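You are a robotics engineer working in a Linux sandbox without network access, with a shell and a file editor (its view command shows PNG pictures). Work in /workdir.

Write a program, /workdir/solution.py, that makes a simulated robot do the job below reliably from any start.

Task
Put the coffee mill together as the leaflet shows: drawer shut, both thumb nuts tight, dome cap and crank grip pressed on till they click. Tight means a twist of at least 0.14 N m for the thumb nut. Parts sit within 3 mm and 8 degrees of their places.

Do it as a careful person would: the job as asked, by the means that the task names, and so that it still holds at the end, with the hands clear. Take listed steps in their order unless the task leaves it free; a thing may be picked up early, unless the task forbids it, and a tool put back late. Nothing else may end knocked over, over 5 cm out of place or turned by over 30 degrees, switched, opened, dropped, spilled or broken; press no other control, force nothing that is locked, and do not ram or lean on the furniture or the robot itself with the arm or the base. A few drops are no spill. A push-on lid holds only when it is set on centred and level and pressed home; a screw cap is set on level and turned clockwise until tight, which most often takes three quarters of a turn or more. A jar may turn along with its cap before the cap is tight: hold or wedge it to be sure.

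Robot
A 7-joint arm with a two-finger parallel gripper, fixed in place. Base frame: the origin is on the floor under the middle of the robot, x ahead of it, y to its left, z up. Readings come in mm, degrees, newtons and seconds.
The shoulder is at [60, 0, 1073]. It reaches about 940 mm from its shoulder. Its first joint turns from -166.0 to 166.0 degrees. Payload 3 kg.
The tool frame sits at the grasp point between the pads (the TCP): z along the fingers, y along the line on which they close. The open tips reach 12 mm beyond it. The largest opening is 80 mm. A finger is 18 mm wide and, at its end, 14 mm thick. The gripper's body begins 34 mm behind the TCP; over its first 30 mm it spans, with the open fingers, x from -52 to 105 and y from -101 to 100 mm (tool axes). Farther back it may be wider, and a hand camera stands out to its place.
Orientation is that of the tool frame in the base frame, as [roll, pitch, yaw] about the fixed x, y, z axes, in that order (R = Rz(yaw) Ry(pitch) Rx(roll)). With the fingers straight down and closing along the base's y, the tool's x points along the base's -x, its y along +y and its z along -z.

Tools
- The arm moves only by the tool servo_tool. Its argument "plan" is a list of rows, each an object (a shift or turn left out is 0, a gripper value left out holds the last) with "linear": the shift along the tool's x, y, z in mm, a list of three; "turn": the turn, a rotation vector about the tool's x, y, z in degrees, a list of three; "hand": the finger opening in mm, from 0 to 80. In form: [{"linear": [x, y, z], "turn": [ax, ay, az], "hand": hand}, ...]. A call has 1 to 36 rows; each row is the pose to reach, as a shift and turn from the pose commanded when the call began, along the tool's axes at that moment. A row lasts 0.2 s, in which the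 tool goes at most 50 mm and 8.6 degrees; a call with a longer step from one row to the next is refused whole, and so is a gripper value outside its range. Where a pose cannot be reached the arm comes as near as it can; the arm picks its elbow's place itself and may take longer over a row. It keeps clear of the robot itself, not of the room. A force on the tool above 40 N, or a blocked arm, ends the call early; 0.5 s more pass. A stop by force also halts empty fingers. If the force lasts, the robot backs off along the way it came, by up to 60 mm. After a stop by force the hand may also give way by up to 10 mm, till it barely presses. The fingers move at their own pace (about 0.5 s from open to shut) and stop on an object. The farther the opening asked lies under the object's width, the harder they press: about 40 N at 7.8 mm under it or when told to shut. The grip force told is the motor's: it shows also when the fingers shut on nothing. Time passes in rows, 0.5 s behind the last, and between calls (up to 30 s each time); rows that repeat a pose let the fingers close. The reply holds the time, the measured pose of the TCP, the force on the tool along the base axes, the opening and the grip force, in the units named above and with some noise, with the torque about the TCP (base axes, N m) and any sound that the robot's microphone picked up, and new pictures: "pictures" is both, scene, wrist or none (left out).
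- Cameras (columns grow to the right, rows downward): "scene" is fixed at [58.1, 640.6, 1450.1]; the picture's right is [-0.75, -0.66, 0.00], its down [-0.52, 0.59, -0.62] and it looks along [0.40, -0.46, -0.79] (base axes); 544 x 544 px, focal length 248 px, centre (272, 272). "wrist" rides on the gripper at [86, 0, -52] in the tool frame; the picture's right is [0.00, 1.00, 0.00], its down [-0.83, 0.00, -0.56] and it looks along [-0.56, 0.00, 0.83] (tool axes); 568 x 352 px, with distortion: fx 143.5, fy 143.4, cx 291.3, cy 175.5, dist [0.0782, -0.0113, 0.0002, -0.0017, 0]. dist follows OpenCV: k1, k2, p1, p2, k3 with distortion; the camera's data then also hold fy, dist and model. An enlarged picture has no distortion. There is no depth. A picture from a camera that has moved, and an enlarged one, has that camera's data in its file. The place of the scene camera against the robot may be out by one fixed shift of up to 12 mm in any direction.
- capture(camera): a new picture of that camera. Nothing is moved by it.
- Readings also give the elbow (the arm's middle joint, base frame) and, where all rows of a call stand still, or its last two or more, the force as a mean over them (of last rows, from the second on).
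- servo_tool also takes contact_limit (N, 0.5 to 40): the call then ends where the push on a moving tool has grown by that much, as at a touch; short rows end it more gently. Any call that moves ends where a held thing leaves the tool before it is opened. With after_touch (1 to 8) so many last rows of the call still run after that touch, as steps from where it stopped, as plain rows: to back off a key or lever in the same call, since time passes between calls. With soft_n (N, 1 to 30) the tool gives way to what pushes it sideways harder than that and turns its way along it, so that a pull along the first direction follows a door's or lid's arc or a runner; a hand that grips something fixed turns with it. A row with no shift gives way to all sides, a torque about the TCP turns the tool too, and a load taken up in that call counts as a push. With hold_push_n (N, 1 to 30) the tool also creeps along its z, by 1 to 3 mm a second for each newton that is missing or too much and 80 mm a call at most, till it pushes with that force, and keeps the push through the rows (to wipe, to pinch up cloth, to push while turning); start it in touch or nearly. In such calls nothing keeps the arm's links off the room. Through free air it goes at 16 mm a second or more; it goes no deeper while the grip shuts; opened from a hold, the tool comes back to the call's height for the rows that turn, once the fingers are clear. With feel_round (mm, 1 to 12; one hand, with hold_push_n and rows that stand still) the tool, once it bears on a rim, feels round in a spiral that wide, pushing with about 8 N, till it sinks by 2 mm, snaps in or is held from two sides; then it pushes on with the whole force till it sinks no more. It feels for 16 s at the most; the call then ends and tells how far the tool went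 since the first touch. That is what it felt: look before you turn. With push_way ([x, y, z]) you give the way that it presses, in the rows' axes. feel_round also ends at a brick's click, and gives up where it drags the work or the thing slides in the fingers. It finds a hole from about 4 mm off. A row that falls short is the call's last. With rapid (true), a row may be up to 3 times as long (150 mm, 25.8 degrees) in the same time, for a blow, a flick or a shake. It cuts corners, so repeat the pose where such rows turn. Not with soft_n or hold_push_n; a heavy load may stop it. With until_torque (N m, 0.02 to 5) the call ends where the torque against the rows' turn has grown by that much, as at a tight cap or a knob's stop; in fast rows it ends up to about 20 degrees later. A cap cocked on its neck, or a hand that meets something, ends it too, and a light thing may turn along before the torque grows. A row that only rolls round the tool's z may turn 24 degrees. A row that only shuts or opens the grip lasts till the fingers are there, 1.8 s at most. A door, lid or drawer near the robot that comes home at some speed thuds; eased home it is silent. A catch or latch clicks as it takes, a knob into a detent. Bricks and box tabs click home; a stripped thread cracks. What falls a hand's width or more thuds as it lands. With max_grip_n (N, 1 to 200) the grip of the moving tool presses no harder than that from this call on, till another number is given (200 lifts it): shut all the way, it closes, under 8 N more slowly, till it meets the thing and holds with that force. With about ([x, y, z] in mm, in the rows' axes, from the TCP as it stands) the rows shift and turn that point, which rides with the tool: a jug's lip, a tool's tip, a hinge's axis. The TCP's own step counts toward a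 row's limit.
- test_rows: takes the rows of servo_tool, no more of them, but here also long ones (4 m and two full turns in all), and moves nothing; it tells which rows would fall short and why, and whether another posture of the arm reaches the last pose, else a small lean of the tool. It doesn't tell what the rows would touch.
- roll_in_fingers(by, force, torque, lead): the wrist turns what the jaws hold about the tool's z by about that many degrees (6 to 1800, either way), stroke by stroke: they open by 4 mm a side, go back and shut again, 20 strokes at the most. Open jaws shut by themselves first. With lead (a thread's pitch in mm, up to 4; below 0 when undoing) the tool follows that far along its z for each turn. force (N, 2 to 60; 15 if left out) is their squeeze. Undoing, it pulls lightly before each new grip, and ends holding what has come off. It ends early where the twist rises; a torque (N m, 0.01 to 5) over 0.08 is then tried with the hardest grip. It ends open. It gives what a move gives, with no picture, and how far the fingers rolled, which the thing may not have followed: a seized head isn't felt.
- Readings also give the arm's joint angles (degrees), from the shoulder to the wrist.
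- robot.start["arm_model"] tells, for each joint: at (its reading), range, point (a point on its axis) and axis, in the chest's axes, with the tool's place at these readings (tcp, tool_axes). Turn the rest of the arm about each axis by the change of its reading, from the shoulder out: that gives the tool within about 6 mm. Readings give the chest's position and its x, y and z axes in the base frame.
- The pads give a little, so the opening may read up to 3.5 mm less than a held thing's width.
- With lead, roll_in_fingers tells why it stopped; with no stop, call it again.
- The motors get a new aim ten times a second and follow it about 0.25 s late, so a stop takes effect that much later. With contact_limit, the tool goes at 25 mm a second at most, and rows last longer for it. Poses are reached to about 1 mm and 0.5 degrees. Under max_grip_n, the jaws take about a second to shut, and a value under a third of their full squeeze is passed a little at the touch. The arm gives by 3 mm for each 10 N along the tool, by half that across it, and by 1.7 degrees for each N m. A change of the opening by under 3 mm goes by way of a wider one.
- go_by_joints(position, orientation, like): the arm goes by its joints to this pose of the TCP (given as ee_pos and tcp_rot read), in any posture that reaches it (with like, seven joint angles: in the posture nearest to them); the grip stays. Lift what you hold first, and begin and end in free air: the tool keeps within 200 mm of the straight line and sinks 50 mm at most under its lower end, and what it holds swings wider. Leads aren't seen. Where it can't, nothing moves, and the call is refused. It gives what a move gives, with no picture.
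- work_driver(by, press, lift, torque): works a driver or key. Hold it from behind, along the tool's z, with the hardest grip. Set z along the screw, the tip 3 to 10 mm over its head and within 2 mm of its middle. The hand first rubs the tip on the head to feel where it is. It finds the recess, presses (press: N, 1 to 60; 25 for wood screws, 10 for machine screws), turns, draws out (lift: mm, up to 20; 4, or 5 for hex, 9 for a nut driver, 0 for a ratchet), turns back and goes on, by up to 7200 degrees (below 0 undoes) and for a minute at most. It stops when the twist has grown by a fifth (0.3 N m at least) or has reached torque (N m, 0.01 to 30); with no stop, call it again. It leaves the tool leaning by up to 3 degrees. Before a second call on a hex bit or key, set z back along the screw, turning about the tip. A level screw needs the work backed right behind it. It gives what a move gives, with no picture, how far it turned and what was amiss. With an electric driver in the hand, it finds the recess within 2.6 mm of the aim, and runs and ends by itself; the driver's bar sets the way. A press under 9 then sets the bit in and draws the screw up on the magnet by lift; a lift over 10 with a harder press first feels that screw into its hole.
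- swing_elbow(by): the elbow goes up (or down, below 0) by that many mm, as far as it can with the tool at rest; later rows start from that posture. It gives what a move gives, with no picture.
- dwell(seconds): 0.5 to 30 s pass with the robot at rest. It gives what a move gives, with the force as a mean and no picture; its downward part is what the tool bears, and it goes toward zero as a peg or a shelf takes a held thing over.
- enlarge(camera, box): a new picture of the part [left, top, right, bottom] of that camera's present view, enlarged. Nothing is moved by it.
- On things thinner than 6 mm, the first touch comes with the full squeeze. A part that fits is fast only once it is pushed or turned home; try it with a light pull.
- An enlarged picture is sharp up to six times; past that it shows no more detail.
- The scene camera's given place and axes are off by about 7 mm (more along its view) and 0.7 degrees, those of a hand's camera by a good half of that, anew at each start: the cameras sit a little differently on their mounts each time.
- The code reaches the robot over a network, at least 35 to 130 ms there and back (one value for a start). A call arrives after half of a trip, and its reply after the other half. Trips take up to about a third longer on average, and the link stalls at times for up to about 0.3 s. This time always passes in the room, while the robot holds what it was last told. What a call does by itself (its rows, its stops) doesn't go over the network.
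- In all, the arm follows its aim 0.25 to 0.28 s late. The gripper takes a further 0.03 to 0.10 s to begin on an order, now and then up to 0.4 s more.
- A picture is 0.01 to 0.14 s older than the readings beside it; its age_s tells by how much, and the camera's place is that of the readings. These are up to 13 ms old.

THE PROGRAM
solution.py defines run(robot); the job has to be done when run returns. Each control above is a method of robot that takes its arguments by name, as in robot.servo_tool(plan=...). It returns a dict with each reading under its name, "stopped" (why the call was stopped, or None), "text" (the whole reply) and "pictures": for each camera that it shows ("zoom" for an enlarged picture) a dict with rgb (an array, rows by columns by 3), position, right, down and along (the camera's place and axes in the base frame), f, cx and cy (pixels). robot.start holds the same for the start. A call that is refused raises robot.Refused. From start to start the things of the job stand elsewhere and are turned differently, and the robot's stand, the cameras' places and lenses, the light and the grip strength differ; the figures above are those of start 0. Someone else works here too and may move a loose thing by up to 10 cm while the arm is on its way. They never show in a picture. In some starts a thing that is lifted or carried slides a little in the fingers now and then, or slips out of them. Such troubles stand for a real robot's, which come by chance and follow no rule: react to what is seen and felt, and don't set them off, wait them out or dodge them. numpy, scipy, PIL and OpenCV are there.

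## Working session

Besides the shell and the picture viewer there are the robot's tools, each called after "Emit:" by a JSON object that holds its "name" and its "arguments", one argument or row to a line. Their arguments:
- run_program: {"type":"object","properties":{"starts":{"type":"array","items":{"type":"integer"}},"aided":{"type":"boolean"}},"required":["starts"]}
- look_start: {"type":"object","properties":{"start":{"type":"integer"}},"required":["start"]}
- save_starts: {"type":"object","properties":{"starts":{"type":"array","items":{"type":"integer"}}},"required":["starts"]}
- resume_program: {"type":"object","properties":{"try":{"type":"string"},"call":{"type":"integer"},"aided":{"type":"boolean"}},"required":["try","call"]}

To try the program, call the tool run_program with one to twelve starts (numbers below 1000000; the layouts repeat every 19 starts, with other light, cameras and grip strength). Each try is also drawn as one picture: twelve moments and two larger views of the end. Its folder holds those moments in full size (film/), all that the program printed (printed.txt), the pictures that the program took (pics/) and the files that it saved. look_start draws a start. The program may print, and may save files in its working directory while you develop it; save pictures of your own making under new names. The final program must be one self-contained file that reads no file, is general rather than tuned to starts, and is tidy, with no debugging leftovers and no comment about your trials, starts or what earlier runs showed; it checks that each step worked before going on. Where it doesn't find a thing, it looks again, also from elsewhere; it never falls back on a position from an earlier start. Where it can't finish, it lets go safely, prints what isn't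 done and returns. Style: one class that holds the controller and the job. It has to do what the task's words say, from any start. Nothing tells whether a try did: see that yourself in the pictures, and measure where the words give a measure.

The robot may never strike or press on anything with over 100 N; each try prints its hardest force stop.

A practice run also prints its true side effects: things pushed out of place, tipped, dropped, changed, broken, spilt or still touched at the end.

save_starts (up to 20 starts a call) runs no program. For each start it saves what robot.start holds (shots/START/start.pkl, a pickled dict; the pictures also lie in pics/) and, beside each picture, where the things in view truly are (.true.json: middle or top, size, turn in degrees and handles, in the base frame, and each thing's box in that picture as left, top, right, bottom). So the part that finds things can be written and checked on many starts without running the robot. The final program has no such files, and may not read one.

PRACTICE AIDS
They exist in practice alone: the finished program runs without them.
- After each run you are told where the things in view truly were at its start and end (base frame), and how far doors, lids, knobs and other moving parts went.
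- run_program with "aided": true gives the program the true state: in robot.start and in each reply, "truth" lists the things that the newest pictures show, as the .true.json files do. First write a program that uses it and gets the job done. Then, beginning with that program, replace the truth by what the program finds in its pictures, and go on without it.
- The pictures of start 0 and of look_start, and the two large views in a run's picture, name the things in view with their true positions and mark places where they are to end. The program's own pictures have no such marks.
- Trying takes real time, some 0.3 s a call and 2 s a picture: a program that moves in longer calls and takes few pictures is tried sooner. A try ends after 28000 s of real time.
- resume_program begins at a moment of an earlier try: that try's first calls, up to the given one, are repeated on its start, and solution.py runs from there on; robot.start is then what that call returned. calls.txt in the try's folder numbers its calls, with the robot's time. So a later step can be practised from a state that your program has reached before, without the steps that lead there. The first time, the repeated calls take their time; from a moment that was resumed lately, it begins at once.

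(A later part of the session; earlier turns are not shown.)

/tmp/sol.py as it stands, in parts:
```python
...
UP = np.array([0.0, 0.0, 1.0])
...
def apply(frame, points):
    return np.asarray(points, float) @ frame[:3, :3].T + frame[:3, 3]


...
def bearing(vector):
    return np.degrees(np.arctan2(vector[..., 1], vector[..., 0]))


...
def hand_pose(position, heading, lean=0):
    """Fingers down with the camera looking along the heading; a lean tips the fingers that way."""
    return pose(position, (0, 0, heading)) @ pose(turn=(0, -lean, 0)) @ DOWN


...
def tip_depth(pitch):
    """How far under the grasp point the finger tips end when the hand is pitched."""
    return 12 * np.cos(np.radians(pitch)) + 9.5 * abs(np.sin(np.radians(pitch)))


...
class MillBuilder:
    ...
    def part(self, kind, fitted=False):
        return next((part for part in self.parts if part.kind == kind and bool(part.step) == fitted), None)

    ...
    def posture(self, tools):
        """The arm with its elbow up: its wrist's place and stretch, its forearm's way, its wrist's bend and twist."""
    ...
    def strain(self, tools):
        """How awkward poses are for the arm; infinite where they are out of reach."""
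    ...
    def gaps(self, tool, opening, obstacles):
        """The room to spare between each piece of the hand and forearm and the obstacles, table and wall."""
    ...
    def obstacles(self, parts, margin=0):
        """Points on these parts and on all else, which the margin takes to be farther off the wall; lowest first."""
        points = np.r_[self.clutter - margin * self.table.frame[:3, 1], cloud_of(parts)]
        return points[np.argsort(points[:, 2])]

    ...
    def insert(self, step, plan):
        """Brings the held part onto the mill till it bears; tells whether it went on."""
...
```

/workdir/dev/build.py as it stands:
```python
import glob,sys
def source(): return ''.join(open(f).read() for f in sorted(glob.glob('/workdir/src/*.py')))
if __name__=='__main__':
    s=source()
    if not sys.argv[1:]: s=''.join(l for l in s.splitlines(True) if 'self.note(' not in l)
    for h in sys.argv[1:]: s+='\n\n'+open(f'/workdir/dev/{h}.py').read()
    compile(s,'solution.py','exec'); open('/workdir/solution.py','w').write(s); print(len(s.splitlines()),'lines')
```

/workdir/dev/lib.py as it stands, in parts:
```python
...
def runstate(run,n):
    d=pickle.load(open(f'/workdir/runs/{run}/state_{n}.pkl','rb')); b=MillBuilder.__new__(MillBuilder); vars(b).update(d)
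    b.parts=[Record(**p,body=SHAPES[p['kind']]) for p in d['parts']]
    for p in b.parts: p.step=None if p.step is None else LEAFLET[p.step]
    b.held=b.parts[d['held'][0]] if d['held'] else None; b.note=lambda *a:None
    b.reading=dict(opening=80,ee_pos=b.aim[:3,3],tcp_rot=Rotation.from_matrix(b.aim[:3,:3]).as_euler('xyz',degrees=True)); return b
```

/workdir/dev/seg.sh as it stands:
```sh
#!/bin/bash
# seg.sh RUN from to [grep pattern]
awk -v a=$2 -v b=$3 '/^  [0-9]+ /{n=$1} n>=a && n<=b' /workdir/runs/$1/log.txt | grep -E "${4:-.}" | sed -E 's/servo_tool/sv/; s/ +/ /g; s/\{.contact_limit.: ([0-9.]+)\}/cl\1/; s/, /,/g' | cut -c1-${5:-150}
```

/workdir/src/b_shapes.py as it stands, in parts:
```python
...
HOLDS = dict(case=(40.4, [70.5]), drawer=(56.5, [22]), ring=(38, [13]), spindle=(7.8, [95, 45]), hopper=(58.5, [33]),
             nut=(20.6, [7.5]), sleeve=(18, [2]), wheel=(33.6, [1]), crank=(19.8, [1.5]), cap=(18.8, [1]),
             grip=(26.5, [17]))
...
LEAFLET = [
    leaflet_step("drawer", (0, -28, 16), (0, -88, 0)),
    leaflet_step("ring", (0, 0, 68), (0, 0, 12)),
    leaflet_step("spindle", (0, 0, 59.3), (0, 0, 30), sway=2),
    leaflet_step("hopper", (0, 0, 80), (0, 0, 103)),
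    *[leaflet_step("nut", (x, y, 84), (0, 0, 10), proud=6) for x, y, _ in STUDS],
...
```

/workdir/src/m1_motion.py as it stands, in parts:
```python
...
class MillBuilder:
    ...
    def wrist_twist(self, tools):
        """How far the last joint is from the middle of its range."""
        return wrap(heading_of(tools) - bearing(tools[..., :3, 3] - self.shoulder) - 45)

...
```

Emit:
{"name": "run_program", "arguments": {
  "starts": [219,213,217,218,304,310,314,315,317,318,320,322],
  "aided": true
}}

```text
start 219: the program ran to its end; ended at 1202 s after 966 calls; force stops 0; side effects: none; picture: runs/037_start219/film.png
truly, at the start (base frame, mm): coffee mill case middle [566.0, 304.0, 787.0], turned -45.0 degrees; burr ring middle [466.0, 361.0, 757.0], turned -149.0 degrees; mill spindle middle [474.0, 438.0, 807.0], turned -45.0 degrees; bean hopper middle [694.0, 184.0, 769.0], turned 29.0 degrees; spindle sleeve middle [370.0, 572.0, 746.0], turned 162.0 degrees; setting wheel middle [420.0, 157.0, 744.0], turned -54.0 degrees; mill crank middle [549.0, 108.0, 750.0], turned 14.0 degrees; mill drawer middle [245.0, 532.0, 758.0], turned -20.0 degrees; thumb nut middle [328.0, 397.0, 749.0], turned -177.0 degrees; thumb nut middle [598.0, 35.0, 749.0], turned -76.0 degrees; dome cap middle [210.0, 323.0, 748.0], turned -86.0 degrees; crank grip middle [288.0, 333.0, 759.0], turned 14.0 degrees
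truly, at the end (base frame, mm): coffee mill case middle [564.0, 283.0, 787.0], turned -67.0 degrees; burr ring middle [564.0, 283.0, 818.0], turned -163.0 degrees; mill spindle middle [565.0, 282.0, 861.0], turned -66.0 degrees; bean hopper middle [564.0, 282.0, 849.0], turned 113.0 degrees; setting wheel middle [565.0, 281.0, 895.0], turned -45.0 degrees; mill crank middle [580.0, 247.0, 907.0], turned -66.0 degrees; mill drawer middle [539.0, 273.0, 774.0], turned -67.0 degrees; thumb nut middle [504.0, 307.0, 833.0], turned 171.0 degrees; thumb nut middle [624.0, 258.0, 833.0], turned -81.0 degrees; dome cap middle [565.0, 282.0, 925.0], turned -122.0 degrees; crank grip middle [596.0, 212.0, 919.0], turned -5.0 degrees; leaflet middle [746.0, 359.0, 888.0], turned -46.0 degrees; parts block middle [414.0, 456.0, 747.0], turned -45.0 degrees
Fitting the crank grip: the crank grip is not where it was.
The coffee mill is put together.

start 213: the program ran to its end; ended at 1545 s after 1122 calls; force stops 0; side effects: none; picture: runs/037_start213/film.png
truly, at the start (base frame, mm): coffee mill case middle [648.0, 374.0, 787.0], turned -48.0 degrees; burr ring middle [395.0, 592.0, 750.0], turned 77.0 degrees; mill spindle middle [571.0, 482.0, 807.0], turned -36.0 degrees; bean hopper middle [794.0, 233.0, 769.0], turned -117.0 degrees; spindle sleeve middle [342.0, 349.0, 746.0], turned -106.0 degrees; setting wheel middle [538.0, 431.0, 758.0], turned -102.0 degrees; mill crank middle [557.0, 156.0, 750.0], turned 105.0 degrees; mill drawer middle [460.0, 302.0, 758.0], turned -61.0 degrees; thumb nut middle [595.0, 258.0, 749.0], turned 30.0 degrees; thumb nut middle [609.0, 93.0, 749.0], turned 12.0 degrees; dome cap middle [517.0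, 537.0, 762.0], turned -141.0 degrees; crank grip middle [332.0, 543.0, 759.0], turned -160.0 degrees; parts block middle [509.0, 490.0, 747.0], turned -36.0 degrees
truly, at the end (base frame, mm): coffee mill case middle [648.0, 351.0, 787.0], turned -80.0 degrees; burr ring middle [648.0, 351.0, 818.0], turned 42.0 degrees; mill spindle middle [648.0, 351.0, 861.0], turned -55.0 degrees; bean hopper middle [648.0, 351.0, 849.0], turned -80.0 degrees; setting wheel middle [649.0, 351.0, 895.0], turned -101.0 degrees; mill crank middle [657.0, 314.0, 907.0], turned -77.0 degrees; mill drawer middle [621.0, 347.0, 774.0], turned -80.0 degrees; thumb nut middle [701.0, 314.0, 833.0], turned 16.0 degrees; thumb nut middle [595.0, 388.0, 833.0], turned 167.0 degrees; dome cap middle [649.0, 351.0, 924.0], turned -159.0 degrees; crank grip middle [666.0, 277.0, 921.0], turned 164.0 degrees; parts block middle [509.0, 490.0, 747.0], turned -36.0 degrees; leaflet middle [882.0, 362.0, 888.0], turned -43.0 degrees
truly, parts that move: light switch rocker turns from -7 (shut) to 7 (open) degrees: 7 at the start, 7 to 7 on the way, 7 at the end
Fitting the thumb nut: the thumb nut left the fingers.
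The coffee mill is put together.

start 217: the program ran to its end; ended at 3542 s after 2086 calls; force stops 0; side effects: none; picture: runs/037_start217/film.png
truly, at the start (base frame, mm): coffee mill case middle [446.0, 292.0, 787.0], turned 129.0 degrees; burr ring middle [340.0, 665.0, 750.0], turned -85.0 degrees; mill spindle middle [478.0, 552.0, 807.0], turned -44.0 degrees; bean hopper middle [632.0, 180.0, 769.0], turned -22.0 degrees; spindle sleeve middle [237.0, 502.0, 746.0], turned -74.0 degrees; setting wheel middle [140.0, 594.0, 744.0], turned 68.0 degrees; mill crank middle [583.0, 344.0, 750.0], turned -53.0 degrees; mill drawer middle [275.0, 385.0, 758.0], turned 49.0 degrees; thumb nut middle [501.0, 136.0, 749.0], turned -126.0 degrees; thumb nut middle [408.0, 153.0, 749.0], turned 93.0 degrees; dome cap middle [497.0, 592.0, 748.0], turned 160.0 degrees; crank grip middle [308.0, 459.0, 759.0], turned -122.0 degrees
truly, at the end (base frame, mm): coffee mill case middle [421.0, 288.0, 787.0], turned 135.0 degrees; burr ring middle [421.0, 288.0, 818.0], turned -36.0 degrees; mill spindle middle [420.0, 288.0, 861.0], turned -78.0 degrees; bean hopper middle [420.0, 288.0, 849.0], turned -45.0 degrees; setting wheel middle [419.0, 289.0, 895.0], turned 26.0 degrees; mill crank middle [392.0, 316.0, 907.0], turned 136.0 degrees; mill drawer middle [440.0, 308.0, 774.0], turned 135.0 degrees; thumb nut middle [356.0, 287.0, 833.0], turned -149.0 degrees; thumb nut middle [486.0, 288.0, 833.0], turned 82.0 degrees; dome cap middle [419.0, 290.0, 924.0], turned -108.0 degrees; crank grip middle [365.0, 342.0, 920.0], turned -144.0 degrees; leaflet middle [712.0, 394.0, 888.0], turned -45.0 degrees; parts block middle [398.0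, 573.0, 747.0], turned -41.0 degrees; light switch rocker middle [838.0, 343.0, 1193.0], turned to 7.0 degrees (shut -7.0, open 7.0)
truly, parts that move: light switch rocker turns from -7 (shut) to 7 (open) degrees: 7 at the start, 7 to 7 on the way, 7 at the end
Fitting the drawer: the drawer does not sit as it should.
Fitting the burr ring: the burr ring left the fingers.
Fitting the hopper: the hopper left the fingers.
Fitting the hopper: the hopper does not go on.
Fitting the hopper: the hopper left the fingers.
Fitting the crank: the crank is not where it was.
Fitting the crank: the crank is not where it was.
The coffee mill is put together.

start 218: the program ran to its end; ended at 1365 s after 1070 calls; force stops 0; side effects: none; picture: runs/037_start218/film.png
truly, at the start (base frame, mm): coffee mill case middle [516.0, 429.0, 787.0], turned -61.0 degrees; burr ring middle [264.0, 534.0, 750.0], turned 137.0 degrees; mill spindle middle [482.0, 606.0, 807.0], turned -35.0 degrees; bean hopper middle [644.0, 290.0, 769.0], turned 81.0 degrees; spindle sleeve middle [186.0, 497.0, 746.0], turned 96.0 degrees; setting wheel middle [264.0, 666.0, 744.0], turned 135.0 degrees; mill crank middle [444.0, 290.0, 750.0], turned 49.0 degrees; mill drawer middle [306.0, 407.0, 758.0], turned -123.0 degrees; thumb nut middle [558.0, 209.0, 749.0], turned -50.0 degrees; thumb nut middle [411.0, 340.0, 749.0], turned 173.0 degrees; dome cap middle [321.0, 592.0, 748.0], turned 82.0 degrees; crank grip middle [347.0, 525.0, 759.0], turned -66.0 degrees
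truly, at the end (base frame, mm): coffee mill case middle [516.0, 429.0, 787.0], turned -85.0 degrees; burr ring middle [516.0, 430.0, 818.0], turned 112.0 degrees; mill spindle middle [516.0, 429.0, 861.0], turned -44.0 degrees; bean hopper middle [516.0, 429.0, 849.0], turned 95.0 degrees; setting wheel middle [516.0, 428.0, 895.0], turned 110.0 degrees; mill crank middle [520.0, 391.0, 907.0], turned -85.0 degrees; mill drawer middle [489.0, 427.0, 774.0], turned -85.0 degrees; thumb nut middle [566.0, 387.0, 833.0], turned -56.0 degrees; thumb nut middle [466.0, 471.0, 833.0], turned -162.0 degrees; dome cap middle [517.0, 428.0, 925.0], turned 58.0 degrees; crank grip middle [523.0, 352.0, 919.0], turned -94.0 degrees; parts block middle [420.0, 613.0, 747.0], turned -35.0 degrees; leaflet middle [758.0, 482.0, 888.0], turned -45.0 degrees
truly, parts that move: light switch rocker turns from -7 (shut) to 7 (open) degrees: 7 at the start, 7 to 7 on the way, 7 at the end
Fitting the dome cap: something is in the hand's way.
The coffee mill is put together.

start 304: the program ran to its end; ended at 1413 s after 1036 calls; force stops 0; side effects: none; picture: runs/037_start304/film.png
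truly, at the start (base frame, mm): coffee mill case middle [591.0, 372.0, 787.0], turned -140.0 degrees; burr ring middle [426.0, 588.0, 759.0], turned 63.0 degrees; mill spindle middle [452.0, 500.0, 807.0], turned -47.0 degrees; bean hopper middle [700.0, 155.0, 769.0], turned 4.0 degrees; spindle sleeve middle [358.0, 673.0, 746.0], turned 65.0 degrees; setting wheel middle [521.0, 474.0, 744.0], turned -46.0 degrees; mill crank middle [546.0, 215.0, 750.0], turned -112.0 degrees; mill drawer middle [228.0, 466.0, 758.0], turned -58.0 degrees; thumb nut middle [392.0, 329.0, 749.0], turned -73.0 degrees; thumb nut middle [455.0, 185.0, 749.0], turned -44.0 degrees; dome cap middle [277.0, 573.0, 748.0], turned 17.0 degrees; crank grip middle [474.0, 653.0, 759.0], turned 35.0 degrees
truly, at the end (base frame, mm): coffee mill case middle [531.0, 348.0, 787.0], turned -66.0 degrees; burr ring middle [531.0, 348.0, 818.0], turned 1.0 degrees; mill spindle middle [532.0, 348.0, 861.0], turned -68.0 degrees; bean hopper middle [532.0, 348.0, 849.0], turned -66.0 degrees; setting wheel middle [533.0, 347.0, 895.0], turned -48.0 degrees; mill crank middle [548.0, 313.0, 907.0], turned -65.0 degrees; mill drawer middle [506.0, 337.0, 774.0], turned -66.0 degrees; thumb nut middle [592.0, 325.0, 833.0], turned -147.0 degrees; thumb nut middle [470.0, 371.0, 833.0], turned 17.0 degrees; dome cap middle [533.0, 347.0, 925.0], turned -19.0 degrees; crank grip middle [564.0, 278.0, 919.0], turned -1.0 degrees; parts block middle [392.0, 519.0, 747.0], turned -47.0 degrees; leaflet middle [785.0, 397.0, 888.0], turned -44.0 degrees
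Fitting the drawer: the drawer is not where it was.
The coffee mill is put together.

start 310: the program ran to its end; ended at 1397 s after 1073 calls; force stops 0; side effects: none; picture: runs/037_start310/film.png
truly, at the start (base frame, mm): coffee mill case middle [657.0, 332.0, 787.0], turned 144.0 degrees; burr ring middle [366.0, 522.0, 750.0], turned -99.0 degrees; mill spindle middle [648.0, 515.0, 807.0], turned -37.0 degrees; bean hopper middle [852.0, 121.0, 769.0], turned 96.0 degrees; spindle sleeve middle [411.0, 411.0, 746.0], turned -164.0 degrees; setting wheel middle [617.0, 655.0, 744.0], turned 100.0 degrees; mill crank middle [659.0, 145.0, 750.0], turned -92.0 degrees; mill drawer middle [460.0, 310.0, 758.0], turned 39.0 degrees; thumb nut middle [777.0, 23.0, 749.0], turned -30.0 degrees; thumb nut middle [577.0, 230.0, 749.0], turned 67.0 degrees; dome cap middle [507.0, 557.0, 762.0], turned 68.0 degrees; crank grip middle [470.0, 698.0, 759.0], turned 42.0 degrees
truly, at the end (base frame, mm): coffee mill case middle [517.0, 351.0, 787.0], turned -36.0 degrees; burr ring middle [518.0, 351.0, 818.0], turned -119.0 degrees; mill spindle middle [518.0, 351.0, 861.0], turned -43.0 degrees; bean hopper middle [518.0, 351.0, 849.0], turned -36.0 degrees; setting wheel middle [519.0, 351.0, 895.0], turned 145.0 degrees; mill crank middle [550.0, 329.0, 907.0], turned -36.0 degrees; mill drawer middle [502.0, 329.0, 774.0], turned -36.0 degrees; thumb nut middle [581.0, 362.0, 833.0], turned -11.0 degrees; thumb nut middle [453.0, 340.0, 833.0], turned 118.0 degrees; dome cap middle [520.0, 350.0, 924.0], turned 48.0 degrees; crank grip middle [581.0, 306.0, 920.0], turned 5.0 degrees; parts block middle [586.0, 524.0, 747.0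], turned -37.0 degrees; leaflet middle [878.0, 346.0, 888.0], turned -42.0 degrees
truly, parts that move: light switch rocker turns from -7 (shut) to 7 (open) degrees: 7 at the start, 7 to 7 on the way, 7 at the end
Fitting the drawer: the drawer is not where it was.
The coffee mill is put together.

start 314: the program ran to its end; ended at 1202 s after 890 calls; force stops 0; side effects: none; picture: runs/037_start314/film.png
truly, at the start (base frame, mm): coffee mill case middle [566.0, 304.0, 787.0], turned -45.0 degrees; burr ring middle [466.0, 361.0, 757.0], turned -149.0 degrees; mill spindle middle [474.0, 438.0, 807.0], turned -45.0 degrees; bean hopper middle [694.0, 184.0, 769.0], turned 29.0 degrees; spindle sleeve middle [370.0, 572.0, 746.0], turned 162.0 degrees; setting wheel middle [420.0, 157.0, 744.0], turned -54.0 degrees; mill crank middle [549.0, 108.0, 750.0], turned 14.0 degrees; mill drawer middle [245.0, 532.0, 758.0], turned -20.0 degrees; thumb nut middle [328.0, 397.0, 749.0], turned -177.0 degrees; thumb nut middle [598.0, 35.0, 749.0], turned -76.0 degrees; crank grip middle [288.0, 333.0, 759.0], turned 14.0 degrees; parts block middle [414.0, 456.0, 747.0], turned -45.0 degrees; leaflet middle [746.0, 359.0, 888.0], turned -46.0 degrees
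truly, at the end (base frame, mm): coffee mill case middle [564.0, 283.0, 787.0], turned -68.0 degrees; burr ring middle [564.0, 283.0, 818.0], turned -161.0 degrees; mill spindle middle [565.0, 282.0, 861.0], turned -67.0 degrees; bean hopper middle [565.0, 282.0, 849.0], turned 112.0 degrees; setting wheel middle [566.0, 281.0, 895.0], turned -47.0 degrees; mill crank middle [580.0, 246.0, 906.0], turned -69.0 degrees; mill drawer middle [539.0, 273.0, 774.0], turned -68.0 degrees; thumb nut middle [504.0, 308.0, 833.0], turned 137.0 degrees; thumb nut middle [624.0, 257.0, 833.0], turned -77.0 degrees; dome cap middle [566.0, 281.0, 925.0], turned -122.0 degrees; crank grip middle [594.0, 210.0, 919.0], turned -8.0 degrees; leaflet middle [746.0, 359.0, 888.0], turned -46.0 degrees; parts block middle [414.0, 456.0, 747.0], turned -45.0 degrees; light switch rocker middle [909.0, 273.0, 1193.0], turned to 7.0 degrees (shut -7.0, open 7.0)
truly, parts that move: light switch rocker turns from -7 (shut) to 7 (open) degrees: 7 at the start, 7 to 7 on the way, 7 at the end
The coffee mill is put together.

start 315: the program ran to its end; ended at 1441 s after 1061 calls; force stops 0; side effects: none; picture: runs/037_start315/film.png
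truly, at the start (base frame, mm): coffee mill case middle [437.0, 341.0, 787.0], turned -77.0 degrees; burr ring middle [466.0, 568.0, 750.0], turned 100.0 degrees; mill spindle middle [403.0, 509.0, 807.0], turned -45.0 degrees; bean hopper middle [623.0, 276.0, 769.0], turned -42.0 degrees; spindle sleeve middle [271.0, 414.0, 746.0], turned -128.0 degrees; setting wheel middle [379.0, 673.0, 744.0], turned -86.0 degrees; mill crank middle [557.0, 125.0, 750.0], turned 18.0 degrees; mill drawer middle [150.0, 567.0, 758.0], turned -17.0 degrees; thumb nut middle [525.0, 27.0, 749.0], turned -56.0 degrees; thumb nut middle [637.0, 76.0, 749.0], turned -5.0 degrees; dome cap middle [334.0, 535.0, 762.0], turned -60.0 degrees; crank grip middle [262.0, 353.0, 759.0], turned -89.0 degrees
truly, at the end (base frame, mm): coffee mill case middle [435.0, 342.0, 787.0], turned -79.0 degrees; burr ring middle [435.0, 343.0, 818.0], turned 81.0 degrees; mill spindle middle [435.0, 342.0, 861.0], turned -64.0 degrees; bean hopper middle [435.0, 341.0, 849.0], turned 101.0 degrees; setting wheel middle [435.0, 341.0, 895.0], turned -107.0 degrees; mill crank middle [440.0, 304.0, 907.0], turned -82.0 degrees; mill drawer middle [408.0, 337.0, 774.0], turned -79.0 degrees; thumb nut middle [381.0, 378.0, 833.0], turned -24.0 degrees; thumb nut middle [489.0, 306.0, 833.0], turned 7.0 degrees; dome cap middle [436.0, 341.0, 925.0], turned -78.0 degrees; crank grip middle [446.0, 266.0, 919.0], turned -109.0 degrees; parts block middle [343.0, 527.0, 747.0], turned -45.0 degrees; leaflet middle [714.0, 391.0, 888.0], turned -43.0 degrees
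truly, parts that move: light switch rocker turns from -7 (shut) to 7 (open) degrees: 7 at the start, 7 to 7 on the way, 7 at the end
Fitting the thumb nut: the thumb nut is not where it was.
The coffee mill is put together.

start 317: the program ran to its end; ended at 1863 s after 1432 calls; force stops 0; side effects: none; picture: runs/037_start317/film.png
truly, at the start (base frame, mm): coffee mill case middle [479.0, 488.0, 787.0], turned 141.0 degrees; burr ring middle [263.0, 737.0, 750.0], turned -64.0 degrees; mill spindle middle [399.0, 584.0, 807.0], turned -50.0 degrees; bean hopper middle [676.0, 289.0, 769.0], turned 168.0 degrees; spindle sleeve middle [422.0, 699.0, 746.0], turned -41.0 degrees; setting wheel middle [347.0, 779.0, 744.0], turned 166.0 degrees; mill crank middle [515.0, 244.0, 750.0], turned -66.0 degrees; mill drawer middle [279.0, 430.0, 758.0], turned 153.0 degrees; thumb nut middle [488.0, 334.0, 749.0], turned 86.0 degrees; thumb nut middle [451.0, 365.0, 749.0], turned -129.0 degrees; dome cap middle [155.0, 617.0, 748.0], turned -4.0 degrees; crank grip middle [177.0, 546.0, 759.0], turned -103.0 degrees; leaflet middle [712.0, 472.0, 888.0], turned -45.0 degrees; parts block middle [340.0, 607.0, 747.0], turned -50.0 degrees
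truly, at the end (base frame, mm): coffee mill case middle [378.0, 425.0, 787.0], turned 119.0 degrees; burr ring middle [378.0, 425.0, 818.0], turned -93.0 degrees; mill spindle middle [378.0, 426.0, 861.0], turned -51.0 degrees; bean hopper middle [378.0, 426.0, 849.0], turned -61.0 degrees; setting wheel middle [377.0, 427.0, 895.0], turned -151.0 degrees; mill crank middle [360.0, 461.0, 907.0], turned 118.0 degrees; mill drawer middle [401.0, 438.0, 774.0], turned 119.0 degrees; thumb nut middle [440.0, 407.0, 833.0], turned -75.0 degrees; thumb nut middle [315.0, 443.0, 833.0], turned -3.0 degrees; dome cap middle [377.0, 427.0, 924.0], turned -43.0 degrees; crank grip middle [342.0, 495.0, 920.0], turned -120.0 degrees; leaflet middle [712.0, 472.0, 888.0], turned -45.0 degrees; parts block middle [340.0, 607.0, 747.0], turned -50.0 degrees; light switch rocker middle [838.0, 414.0, 1193.0], turned to 7.0 degrees (shut -7.0, open 7.0)
truly, parts that move: light switch rocker turns from -7 (shut) to 7 (open) degrees: 7 at the start, 7 to 7 on the way, 7 at the end
Fitting the drawer: the case left the fingers.
Fitting the thumb nut: the thumb nut left the fingers.
Fitting the thumb nut: something is in the hand's way.
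Fitting the thumb nut: something is in the hand's way.
Fitting the dome cap: something is in the hand's way.
Fitting the dome cap: the hand cannot get at the dome cap.
The coffee mill is put together.

start 318: the program ran to its end; ended at 1901 s after 1652 calls; force stops 0; side effects: none; picture: runs/037_start318/film.png
truly, at the start (base frame, mm): coffee mill case middle [588.0, 247.0, 787.0], turned 177.0 degrees; burr ring middle [420.0, 525.0, 759.0], turned -170.0 degrees; mill spindle middle [580.0, 474.0, 807.0], turned -45.0 degrees; bean hopper middle [800.0, 147.0, 769.0], turned 127.0 degrees; spindle sleeve middle [330.0, 584.0, 746.0], turned 126.0 degrees; setting wheel middle [654.0, 566.0, 744.0], turned -138.0 degrees; mill crank middle [783.0, 313.0, 750.0], turned 173.0 degrees; mill drawer middle [455.0, 359.0, 758.0], turned -160.0 degrees; thumb nut middle [431.0, 273.0, 749.0], turned 139.0 degrees; thumb nut middle [720.0, 56.0, 749.0], turned -132.0 degrees; dome cap middle [671.0, 431.0, 748.0], turned 87.0 degrees; crank grip middle [619.0, 414.0, 759.0], turned -77.0 degrees; parts block middle [520.0, 491.0, 747.0], turned -45.0 degrees
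truly, at the end (base frame, mm): coffee mill case middle [546.0, 243.0, 787.0], turned 132.0 degrees; burr ring middle [546.0, 243.0, 818.0], turned 141.0 degrees; mill spindle middle [546.0, 243.0, 861.0], turned -61.0 degrees; bean hopper middle [546.0, 242.0, 849.0], turned 132.0 degrees; setting wheel middle [546.0, 243.0, 895.0], turned -80.0 degrees; mill crank middle [520.0, 270.0, 907.0], turned 134.0 degrees; mill drawer middle [566.0, 262.0, 774.0], turned 132.0 degrees; thumb nut middle [611.0, 240.0, 833.0], turned 15.0 degrees; thumb nut middle [481.0, 247.0, 833.0], turned -128.0 degrees; dome cap middle [546.0, 243.0, 924.0], turned 84.0 degrees; crank grip middle [493.0, 298.0, 921.0], turned -80.0 degrees; leaflet middle [892.0, 363.0, 888.0], turned -45.0 degrees; parts block middle [520.0, 491.0, 747.0], turned -45.0 degrees; light switch rocker middle [1015.0, 308.0, 1193.0], turned to 7.0 degrees (shut -7.0, open 7.0)
truly, parts that move: light switch rocker turns from -7 (shut) to 7 (open) degrees: 7 at the start, 7 to 7 on the way, 7 at the end
Fitting the burr ring: the burr ring left the fingers.
The coffee mill is put together.

start 320: the program ran to its end; ended at 1215 s after 936 calls; force stops 0; side effects: none; picture: runs/037_start320/film.png
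truly, at the start (base frame, mm): coffee mill case middle [662.0, 283.0, 787.0], turned -63.0 degrees; burr ring middle [611.0, 509.0, 750.0], turned -108.0 degrees; mill spindle middle [540.0, 455.0, 807.0], turned -41.0 degrees; bean hopper middle [781.0, 154.0, 769.0], turned 121.0 degrees; spindle sleeve middle [342.0, 327.0, 746.0], turned 56.0 degrees; setting wheel middle [474.0, 436.0, 758.0], turned -175.0 degrees; mill crank middle [683.0, 32.0, 750.0], turned -144.0 degrees; mill drawer middle [282.0, 427.0, 758.0], turned -93.0 degrees; thumb nut middle [464.0, 169.0, 749.0], turned -179.0 degrees; thumb nut middle [565.0, 165.0, 749.0], turned -60.0 degrees; dome cap middle [598.0, 426.0, 748.0], turned -48.0 degrees; crank grip middle [538.0, 616.0, 759.0], turned 44.0 degrees; parts block middle [479.0, 468.0, 747.0], turned -41.0 degrees
truly, at the end (base frame, mm): coffee mill case middle [641.0, 281.0, 787.0], turned -55.0 degrees; burr ring middle [641.0, 282.0, 818.0], turned -133.0 degrees; mill spindle middle [642.0, 280.0, 861.0], turned -66.0 degrees; bean hopper middle [641.0, 281.0, 849.0], turned -55.0 degrees; setting wheel middle [642.0, 280.0, 895.0], turned 159.0 degrees; mill crank middle [663.0, 248.0, 906.0], turned -57.0 degrees; mill drawer middle [619.0, 265.0, 774.0], turned -55.0 degrees; thumb nut middle [576.0, 292.0, 833.0], turned -95.0 degrees; thumb nut middle [705.0, 270.0, 833.0], turned -77.0 degrees; dome cap middle [642.0, 279.0, 925.0], turned -58.0 degrees; crank grip middle [684.0, 215.0, 919.0], turned 3.0 degrees; leaflet middle [846.0, 341.0, 888.0], turned -45.0 degrees; parts block middle [479.0, 468.0, 747.0], turned -41.0 degrees; light switch rocker middle [980.0, 273.0, 1193.0], turned to 7.0 degrees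 (shut -7.0, open 7.0)
truly, parts that move: light switch rocker turns from -7 (shut) to 7 (open) degrees: 7 at the start, 7 to 7 on the way, 7 at the end
The coffee mill is put together.

start 322: the program ran to its end; ended at 1686 s after 1368 calls; force stops 0; side effects: none; picture: runs/037_start322/film.png
truly, at the start (base frame, mm): coffee mill case middle [498.0, 408.0, 787.0], turned 32.0 degrees; burr ring middle [467.0, 617.0, 750.0], turned -60.0 degrees; mill spindle middle [449.0, 539.0, 807.0], turned -45.0 degrees; bean hopper middle [683.0, 227.0, 769.0], turned 49.0 degrees; spindle sleeve middle [258.0, 512.0, 746.0], turned 58.0 degrees; setting wheel middle [294.0, 659.0, 744.0], turned 115.0 degrees; mill crank middle [516.0, 210.0, 750.0], turned -2.0 degrees; mill drawer middle [319.0, 313.0, 758.0], turned -135.0 degrees; thumb nut middle [448.0, 248.0, 749.0], turned 39.0 degrees; thumb nut middle [348.0, 420.0, 749.0], turned -26.0 degrees; dome cap middle [281.0, 478.0, 748.0], turned 33.0 degrees; crank grip middle [221.0, 472.0, 759.0], turned -77.0 degrees; spoon pot middle [64.0, 622.0, 782.0], turned -45.0 degrees; cup peg middle [103.0, 718.0, 787.0], turned -45.0 degrees; parts block middle [388.0, 557.0, 747.0], turned -45.0 degrees; post knob middle [18.0, 682.0, 751.0], turned -45.0 degrees
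truly, at the end (base frame, mm): coffee mill case middle [498.0, 415.0, 787.0], turned 36.0 degrees; burr ring middle [496.0, 415.0, 818.0], turned -69.0 degrees; mill spindle middle [497.0, 415.0, 861.0], turned -53.0 degrees; bean hopper middle [496.0, 415.0, 849.0], turned -144.0 degrees; setting wheel middle [497.0, 415.0, 895.0], turned 86.0 degrees; mill crank middle [527.0, 438.0, 907.0], turned 38.0 degrees; mill drawer middle [514.0, 392.0, 774.0], turned 36.0 degrees; thumb nut middle [507.0, 479.0, 833.0], turned 44.0 degrees; thumb nut middle [488.0, 351.0, 833.0], turned -63.0 degrees; dome cap middle [497.0, 415.0, 925.0], turned 10.0 degrees; crank grip middle [557.0, 462.0, 920.0], turned -100.0 degrees; leaflet middle [732.0, 443.0, 888.0], turned -48.0 degrees; parts block middle [388.0, 557.0, 747.0], turned -45.0 degrees
Fitting the setting wheel: the setting wheel is not where it was.
The coffee mill is put together.
```

```bash
cd /workdir
cat > dev/tl.sh <<'E'
# timeline of a run: steps, shorts, troubles
grep -E "^(STATE|short|TROUBLE|STOCK|inspect|shut)" /workdir/runs/$1/log.txt | grep -v "STATE.*stock" | awk '/^short/{printf " %s", $3; next} /^inspect/{printf " (insp %s)", $3; next} /^STOCK/{printf "\n  STOCK %s", $2; for(i=3;i<=NF;i++) if($i~/\/t|MISS/) printf " %s %s %s",$(i-1),$i,($i~/MISS/?$(i+1):""); next} {printf "\n%s", substr($0,1,150)} END{print ""}'
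E
for s in 217 317 318 322; do echo "== $s"; sh dev/tl.sh 037_start$s; done
```

```text
== 217

  STOCK 63
STATE 63 drawer -1.54
shut 10.48 (insp 0.58) (insp 0.47) (insp 0.49) (insp 0.48)
TROUBLE 139 drawer RuntimeError('the drawer does not sit as it should') require
  STOCK 208
STATE 208 drawer
shut -2.13 (insp 0.52)
STATE 222 ring
TROUBLE 255 ring RuntimeError('the burr ring left the fingers') lose_hold < act < follow < move < travel < insert < put_on
  STOCK 324
STATE 324 ring 0.70 (insp 0.91)
STATE 353 spindle 0.87 (insp 0.56)
STATE 382 hopper
TROUBLE 399 hopper RuntimeError('the hopper left the fingers') lose_hold < act < follow < feel < creep < insert < put_on
  STOCK 462 hop 0.66/t7 
STATE 462 hopper 13.98 14.40 14.52 14.39 14.35 14.54 14.37 14.45 13.73 14.71 14.25 14.48 13.55 14.14 13.24 13.99 14.52 14.77 14.09 13.99 14.77 14.28 14.47 13.95 14.71 14.40 14.26 14.53 14.42 14.52 14.59 13.21 14.42 13.86 14.18 13.64 14.47 14.28 14.36 13.85
TROUBLE 1007 hopper RuntimeError('the hopper does not go on') put_on
  STOCK 1076
STATE 1076 hopper
TROUBLE 1090 hopper RuntimeError('the hopper left the fingers') lose_hold < act < follow < move < travel < insert < put_on
  STOCK 1149
STATE 1149 hopper 0.37 (insp 0.77)
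STATE 1181 nut 6.06 (insp 0.76)
STATE 1420 nut 10.15 8.47 8.30 10.32 5.98 (insp 0.79)
STATE 1700 sleeve 0.93 (insp 0.87)
STATE 1730 wheel -0.01 (insp 0.76)
STATE 1764 crank
TROUBLE 1772 crank RuntimeError('the crank is not where it was') require < sight < grip < pick_up < put_on
  STOCK 1837
STATE 1837 crank
TROUBLE 1845 crank RuntimeError('the crank is not where it was') require < sight < grip < pick_up < put_on
  STOCK 1916
STATE 1916 crank 0.28 (insp 0.64)
STATE 1943 cap 1.89 (insp 0.76)
STATE 1999 grip -0.09 (insp 0.65)
STATE 2039 crank (insp 0.64)
STATE 2043 cap (insp 0.75)
STATE 2079 drawer (insp 0.54)
== 317

  STOCK 63
STATE 63 drawer
TROUBLE 91 drawer RuntimeError('the case left the fingers') lose_hold < act < follow < move < site_case < put_on
  STOCK 157
STATE 157 drawer -1.94
shut -0.06 (insp 0.54)
STATE 217 ring 0.43 (insp 0.85)
STATE 247 spindle 0.41 (insp 0.62)
STATE 274 hopper 0.38 (insp 0.79)
STATE 306 nut
TROUBLE 316 nut RuntimeError('the thumb nut left the fingers') lose_hold < act < follow < move < pick_up < put_on
  STOCK 370 nut 0.46/t90 
STATE 370 nut 6.16 (insp 0.76)
STATE 653 nut
TROUBLE 659 nut RuntimeError("something is in the hand's way") creep < grip < pick_up < set_aside < put_on
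  STOCK 719 nut 0.46/t89  cap 0.39/t171 
STATE 719 nut
TROUBLE 725 nut RuntimeError("something is in the hand's way") creep < grip < pick_up < set_aside < put_on
  STOCK 790 nut 0.44/t90  cap 0.41/t174 
STATE 790 nut 7.08 (insp 0.76)
STATE 1092 sleeve 0.21 (insp 0.85)
STATE 1119 wheel 0.14 (insp 0.74)
STATE 1146 crank -0.10 (insp 0.58)
STATE 1173 cap
TROUBLE 1179 cap RuntimeError("something is in the hand's way") creep < grip < pick_up < set_aside < put_on
  STOCK 1233
STATE 1233 cap
TROUBLE 1233 cap RuntimeError('the hand cannot get at the dome cap') plan_aside < set_aside < put_on
  STOCK 1293
STATE 1293 cap 1.06 (insp 0.75)
STATE 1344 grip 0.60 (insp 0.69)
STATE 1380 crank (insp 0.52)
STATE 1384 cap (insp 0.81)
STATE 1425 drawer (insp 0.52)
== 318

  STOCK 63 rin 0.59/t38 
STATE 63 drawer -1.53
shut 0.34 (insp 0.59)
STATE 119 ring
TROUBLE 133 ring RuntimeError('the burr ring left the fingers') lose_hold < act < follow < move < travel < insert < put_on
  STOCK 205 rin 0.66/t37 
STATE 205 ring 0.01 (insp 0.87)
STATE 233 spindle 0.07 (insp 0.58)
STATE 259 hopper 0.25 (insp 0.78)
STATE 288 nut 6.19 (insp 0.75)
STATE 1147 nut 6.00 (insp 0.73)
STATE 1423 sleeve -0.19 (insp 0.88)
STATE 1451 wheel -0.36 (insp 0.77)
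STATE 1479 crank 0.68 (insp 0.55)
STATE 1506 cap 0.68 (insp 0.74)
STATE 1561 grip 1.08 (insp 0.73)
STATE 1598 crank (insp 0.58)
STATE 1602 cap (insp 0.79)
STATE 1645 drawer (insp 0.53)
== 322

  STOCK 63
STATE 63 drawer -1.92
shut 1.15 (insp 0.56)
STATE 105 ring 0.09 (insp 0.86)
STATE 134 spindle -0.40 (insp 0.56)
STATE 161 hopper 0.27 (insp 0.77)
STATE 192 nut 5.92 (insp 0.70)
STATE 840 nut 6.11 (insp 0.72)
STATE 1079 sleeve -0.19 (insp 0.87)
STATE 1108 wheel
TROUBLE 1112 wheel RuntimeError('the setting wheel is not where it was') require < sight < grip < pick_up < put_on
  STOCK 1181
STATE 1181 wheel 0.16 (insp 0.74)
STATE 1207 crank -0.84 (insp 0.66)
STATE 1235 cap 1.25 (insp 0.75)
STATE 1280 grip 1.53 (insp 0.75)
STATE 1317 crank (insp 0.53)
STATE 1321 cap (insp 0.67)
STATE 1361 drawer (insp 0.54)
```

```bash
cd /workdir && dev/seg.sh 037_start318 288 1147 'stroke' 200 | awk '{printf "%s/%s/%s/%s/%s  ",$2,$3,$4,$5,$6}'; echo; echo; dev/seg.sh 037_start322 192 840 'stroke' 200 | awk '{printf "%s/%s/%s/%s/%s  ",$2,$3,$4,$5,$6}'; echo; dev/seg.sh 037_start217 1764 1773 '.' 200;  dev/seg.sh 037_start217 1837 1846 'track' 200; dev/seg.sh 037_start217 1916 1930 'track' 200; grep -B8 TROUBLE runs/037_start218/log.txt | cut -c1-200
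```

```text
6.00/19.78/0/-0.03/8.20  5.95/20.00/0/0.01/9.90  5.89/19.90/0/-0.07/10.50  5.83/19.87/0/-0.03/8.40  5.78/20.37/0/0.02/10.70  5.72/20.11/0/-0.01/10.00  5.67/19.89/0/-0.02/8.50  5.61/20.10/0/-0.04/10.50  5.56/19.89/0/-0.05/10.00  5.50/19.95/0/-0.01/10.40  5.44/20.19/0/-0.03/10.20  5.39/20.27/0/-0.03/8.40  5.33/20.00/0/0.00/10.00  5.28/20.15/0/-0.01/10.10  5.22/20.06/0/-0.05/8.60  5.17/20.15/0/0.04/10.10  5.11/20.33/0/-0.03/9.90  5.05/20.04/0/-0.01/8.50  5.00/20.16/0/0.03/10.30  4.94/19.84/0/-0.01/9.70  4.89/20.40/0/-0.04/8.50  4.83/20.12/0/0.00/10.40  4.77/20.02/0/0.04/9.90  4.72/20.08/0/-0.02/8.60  4.66/19.98/0/0.03/10.10  4.61/20.09/0/0.04/10.60  4.55/19.98/0/-0.01/8.90  4.50/19.95/0/-0.01/10.10  4.44/20.11/0/-0.05/10.00  4.38/20.05/0/-0.01/9.50  4.33/19.96/0/0.02/10.80  4.27/20.02/0/0.02/10.10  4.22/19.88/0/-0.02/8.30  4.16/19.91/0/0.00/10.10  4.11/20.10/0/-0.05/9.90  4.05/19.97/0/-0.01/8.60  4.00/20.27/0/0.03/10.20  3.94/20.17/0/-0.03/9.70  3.88/20.20/0/0.04/8.90  3.83/19.99/0/-0.01/10.20  3.77/19.95/0/0.01/10.70  3.72/20.00/0/0.01/8.70  3.66/20.43/0/0.00/9.90  3.60/20.01/0/-0.04/10.40  3.55/20.10/0/0.01/8.50  3.49/20.46/0/0.01/10.30  3.44/20.11/0/0.01/10.30  3.38/19.88/0/-0.04/8.00  3.32/20.06/0/-0.01/10.70  3.27/20.07/0/-0.01/10.00  3.21/19.91/0/-0.03/8.70  3.16/20.08/0/0.00/10.30  3.10/20.02/0/-0.01/10.70  3.05/19.96/0/0.01/8.70  2.99/20.04/0/-0.02/10.70  2.94/20.15/0/0.00/9.80  2.88/20.05/0/0.00/8.30  2.82/19.70/0/0.01/10.10  2.77/20.29/0/0.00/10.20  2.71/20.04/0/0.02/10.40  2.66/20.15/0/-0.01/10.20  2.60/19.93/0/0.01/8.40  2.55/20.55/0/-0.03/10.20  2.49/19.93/0/0.01/10.00  2.43/20.06/0/0.02/8.60  2.38/20.01/0/-0.05/10.10  2.32/20.37/0/-0.04/10.60  2.27/20.56/0/-0.06/8.40  2.21/25.35/0/-0.01/8.50  2.14/20.13/0/-0.01/10.40  2.08/20.24/0/0.03/9.80  2.03/25.06/0/-0.03/8.60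  1.96/25.05/0/-0.03/10.00  1.89/25.14/0/0.01/10.00  1.82/25.27/0/-0.04/10.40  1.75/25.02/0/0.00/9.50  1.68/25.24/0/0.01/8.40  1.61/25.38/0/0.01/10.00  1.54/25.17/0/-0.01/10.50  1.47/24.89/0/-0.01/10.70  1.40/25.02/0/-0.02/9.60  1.33/25.13/0/-0.04/8.10  1.26/25.17/0/-0.05/10.10  1.19/25.21/0/-0.04/10.00  1.12/25.31/0/0.02/10.60  1.05/25.11/0/0.02/10.40  0.98/25.11/0/-0.03/9.90  0.91/25.09/0/-0.05/8.50  0.84/24.84/0/0.00/8.90  0.77/25.38/0/0.04/9.90  0.70/25.18/0/0.03/10.40  0.63/24.78/0/0.02/10.90  0.56/24.85/0/-0.05/21.30  0.49/25.09/0/-0.01/20.90  0.42/24.99/0/0.02/21.00  0.35/25.00/0/-0.02/21.30  0.28/25.02/0/-0.02/21.30  0.21/24.92/0/-0.04/20.90  0.14/24.95/0/-0.01/21.00  0.07/25.15/0/-0.02/20.90  0.00/25.24/0/-0.03/21.00  -0.07/24.86/0/0.05/21.50  -0.13/24.81/0/0.05/21.40  -0.20/24.93/0/0.03/20.90  -0.27/0.56/1/0.04/21.00  -0.27/1.25/2/-0.01/20.90  

6.00/30.24/0/0.00/16.40  5.92/30.12/0/0.01/16.20  5.83/29.92/0/0.02/16.10  5.75/30.11/0/0.04/16.40  5.67/29.96/0/-0.03/16.00  5.58/30.10/0/-0.02/16.90  5.50/30.12/0/0.04/16.30  5.42/30.37/0/0.01/16.80  5.33/29.72/0/-0.01/16.30  5.25/30.13/0/-0.01/16.70  5.16/29.89/0/-0.01/16.70  5.08/30.20/0/0.02/15.80  5.00/29.95/0/-0.02/16.70  4.91/30.07/0/0.02/16.80  4.83/30.21/0/0.01/16.40  4.75/29.93/0/-0.07/16.30  4.66/30.18/0/-0.01/16.90  4.58/30.00/0/-0.03/16.50  4.50/30.19/0/-0.04/16.60  4.41/30.00/0/-0.05/16.50  4.33/30.30/0/-0.05/16.80  4.25/30.09/0/-0.01/16.80  4.16/30.24/0/-0.05/16.40  4.08/30.25/0/-0.02/16.40  3.99/29.95/0/0.05/16.60  3.91/29.98/0/0.00/16.30  3.83/30.39/0/-0.03/16.30  3.74/30.04/0/-0.01/16.60  3.66/30.38/0/-0.02/16.70  3.57/30.20/0/-0.02/16.50  3.49/30.10/0/-0.03/16.40  3.41/30.18/0/0.02/16.40  3.32/30.30/0/-0.01/16.20  3.24/30.22/0/0.03/16.30  3.16/30.23/0/-0.02/16.20  3.07/30.18/0/0.01/15.80  2.99/30.13/0/0.02/12.90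  2.90/30.00/0/-0.02/13.50  2.82/29.92/0/0.03/12.50  2.74/30.34/0/0.00/12.80  2.65/29.96/0/-0.01/13.20  2.57/30.10/0/-0.02/12.80  2.49/30.29/0/-0.03/12.90  2.40/30.31/0/-0.01/12.30  2.32/29.90/0/0.01/12.80  2.24/30.49/0/0.01/13.00  2.15/29.88/0/-0.02/12.80  2.07/25.06/0/0.04/16.40  2.00/25.14/0/-0.01/16.80  1.93/25.26/0/-0.02/16.40  1.86/25.02/0/-0.03/15.80  1.79/25.10/0/-0.02/15.50  1.72/25.09/0/0.02/12.40  1.65/25.20/0/0.01/16.30  1.58/24.89/0/-0.02/16.80  1.51/25.06/0/0.00/16.20  1.44/24.89/0/-0.03/15.60  1.37/25.06/0/-0.01/12.80  1.30/25.26/0/0.05/15.80  1.23/25.18/0/-0.01/16.40  1.16/25.17/0/0.02/16.60  1.09/24.90/0/-0.03/15.80  1.02/25.14/0/-0.01/16.20  0.95/25.10/0/-0.02/13.00  0.88/25.09/0/0.01/13.20  0.81/24.98/0/-0.02/16.50  0.74/25.11/0/0.01/16.20  0.67/25.28/0/0.02/16.20  0.60/25.03/0/-0.01/15.40  0.53/25.09/0/-0.02/41.70  0.46/25.01/0/0.02/41.90  0.39/25.17/0/-0.02/41.60  0.32/24.76/0/0.00/42.00  0.26/24.99/0/0.01/41.70  0.19/25.35/0/0.02/42.00  0.12/25.00/0/-0.01/42.20  0.05/24.80/0/0.01/41.80  -0.02/8.60/1/0.00/41.60  -0.05/2.25/2/-0.06/41.90  
 1765 sv 3 3130.40 [419.3,287.2,958.7] F [-0.6,0.9,-0.2] M 0.00 o 79.70 q 29 -5 9 143 2 42 -65 
 1766 sv 13 3133.50 [560.1,348.5,957.6] F [0.7,0.1,-0.2] M -0.02 o 79.70 q 23 18 12 112 -5 50 -149 
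 1767 sv 6 3135.30 [562.6,348.4,795.6] F [0.4,0.2,-0.5] M 0.03 o 79.70 q 26 36 8 113 -9 32 -146 
 track 1768 crank 1 True 0.56 [-0.75 0.03 -0.23] [-0. -0. 0.32]
 1769 sv 2 3136.40 [560.4,347.4,796.7] F [-0.5,0.7,-0.7] M -0.02 o 79.70 q 26 35 8 113 -9 32 -146 
 1770 sv 15 cl4 3139.90 [558.1,346.0,757.0] F [0.1,-0.3,0.0] M 0.00 o 79.70 q 26 40 8 112 -11 29 -145 
 1771 sv 28 3146.10 [558.6,345.5,757.0] F [-0.1,0.3,-0.3] M -0.02 o 22.20 q 26 40 8 112 -11 29 -145 
 track 1772 crank 1 False 0.25 [0. 0. 0.] [0. 0. 0.]
TROUBLE 1772 crank RuntimeError('the crank is not where it was') require < sight < grip < pick_up < put_on
 1773 sv 3 3147.60 [558.5,345.5,757.0] F [-0.7,-0.3,-0.3] M -0.02 o 30.00 q 26 40 8 112 -11 29 -145 
 track 1841 crank 1 True 0.60 [-0.59 -0.17 -0.1 ] [-0. -0. 0.07]
 track 1845 crank 1 False 0.25 [0. 0. 0.] [0. 0. 0.]
 track 1920 crank 1 True 0.60 [ 0. -0.18 0.01] [ 0. -0. 0.04]
 track 1923 crank 1 True 0.55 [ 0.23 -0.2 0.04] [-0. -0. -0.12]
 track 1930 hopper 1 True 0.75 [-0.23 0.15 -0.02] [ 0. -0. -0.13]
inspect crank 0.57 [-0.13  0.46 -0.7 ] [-0.44 -0.17  1.02]
STATE 857 cap
  858 servo_tool 3  1111.20 [515.3, 428.9, 959.2] F [0.4, 0.5, 0.7] M -0.01 o 32.60 q 44 20 -1 109 0 51 -37  
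  859 servo_tool 8  1113.50 [320.2, 589.3, 958.5] F [-0.6, 0.5, 0.2] M 0.04 o 32.60 q 63 23 3 104 -2 53 17  
  860 servo_tool 6  1115.30 [318.2, 592.3, 792.0] F [0.0, 0.2, 0.0] M -0.01 o 32.60 q 65 40 2 104 -2 36 18  
   track 861 cap 1 True 0.70 [0.18 0.88 0.03] [ 0. -0.  0.]
  862 servo_tool 2  1116.50 [322.0, 594.1, 792.6] F [-0.9, 0.4, -0.2] M 0.00 o 32.60 q 65 40 2 103 -2 36 18  
  863 servo_tool 15 {'contact_limit': 4} 1119.20 [324.0, 595.0, 766.2] F [-0.1, -0.9, 0.2] M 0.00 o 32.60 q 64 44 2 102 -2 34 18 row 11: TOUCH; the commanded pose now lies on the row's line, as far al
TROUBLE 863 cap RuntimeError("something is in the hand's way") creep < grip < pick_up < put_on
```

```bash
cd /workdir && export OMP_NUM_THREADS=1 OPENBLAS_NUM_THREADS=1 && cat dev/top.py; cat > /tmp/ns.py <<'E'
import sys; sys.path.insert(0,'/workdir/dev')
from lib import *
for r,n in (('037_start318',288),('037_start322',192)):
    b=runstate(r,n); case=b.part('case').frame; step=LEAFLET[4]; ob=b.obstacles(b.parts)
    spot=apply(case@step.seat,(HOLDS['nut'][1][0]+tip_depth(0))*UP)
    for h in bearing(case[:3,3]-spot)+np.arange(75,-76,-10):
        t=hand_pose(spot,h); g=b.gaps(t,30,ob); print(r,round(h),round(float(b.wrist_twist(t))),round(float(b.posture(t).twist)),float(b.strain(t)),g.min().round(1),g.argmin())
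E
python3 /tmp/ns.py; python3 dev/top.py 037_start318:288 037_start322:192 037_start218:857 037_start317:653
```

```text
import sys; sys.path.insert(0,'/workdir/dev')
from lib import *
def top(b,extra=()):
    im=np.full((330,720,3),255,np.uint8); T=inverse(b.table.frame)
    def px(p): q=apply(T,p); return np.c_[(q[:,0]+650)/2,320-(q[:,1]-b.table.low[1]+60)/2].astype(int)
    c=px(apply(b.table.frame,[[*b.table.low,0],[*b.table.high,0]])); cv2.rectangle(im,tuple(map(int,c[0])),tuple(map(int,c[1])),(200,230,200),-1)
    for u in px(b.clutter): cv2.circle(im,tuple(map(int,u)),2,(120,120,120),-1)
    for p in list(b.parts)+list(extra):
        for u in px(cloud_of([p])): cv2.circle(im,tuple(map(int,u)),1,(0,0,255) if any(p is e for e in extra) else (255,0,0) if tilt(p.frame)>45 else (150,90,0),-1)
    return im
if __name__=='__main__': sheet([top(runstate(*a.split(':'))) for a in sys.argv[1:]],2)
037_start318 77 2 2 0.0 -3.0 6
037_start318 67 -8 -8 7.11478038542995e-08 -3.0 6
037_start318 57 -18 -18 0.0 -2.0 5
037_start318 47 -28 -28 7.11478038542995e-08 2.5 6
037_start318 37 -38 -38 0.0 -3.0 6
037_start318 27 -48 -48 0.0 -3.0 6
037_start318 17 -58 -58 7.11478038542995e-08 -3.0 6
037_start318 7 -68 -68 7.11478038542995e-08 -3.0 6
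037_start318 -3 -78 -78 0.0 -3.0 6
037_start318 -13 -88 -88 0.0 -3.0 6
037_start318 -23 -98 -98 7.11478038542995e-08 1.0 6
037_start318 -33 -108 -108 0.0 4.1 6
037_start318 -43 -118 -118 0.3429190158133565 2.5 6
037_start318 -53 -128 -128 0.842919015813355 -2.0 4
037_start318 -63 -138 -138 1.342919015813355 -3.0 6
037_start318 -73 -148 -148 1.842919086961159 -3.0 6
037_start322 -28 -119 -119 0.19432114509102832 -3.0 6
037_start322 -38 -129 -129 0.6943211450910283 -3.0 6
037_start322 -48 -139 -139 1.1943211450910283 -2.0 5
037_start322 -58 -149 -149 1.6943211450910298 2.5 6
037_start322 -68 -159 -159 inf 4.1 6
037_start322 -78 -169 -169 inf 2.6 8
037_start322 -88 -179 -179 inf 3.1 8
037_start322 -98 171 171 inf 4.9 8
037_start322 -108 161 161 inf 4.8 8
037_start322 -118 151 151 1.805678854908973 2.9 8
037_start322 -128 141 141 1.305678854908973 2.6 8
037_start322 -138 131 131 0.8056788549089731 4.2 6
037_start322 -148 121 121 0.3056788549089731 2.5 6
037_start322 -158 111 111 0.0 -2.0 4
037_start322 -168 101 101 0.0 -3.0 6
037_start322 -178 91 91 7.11478038542995e-08 -3.0 6
```

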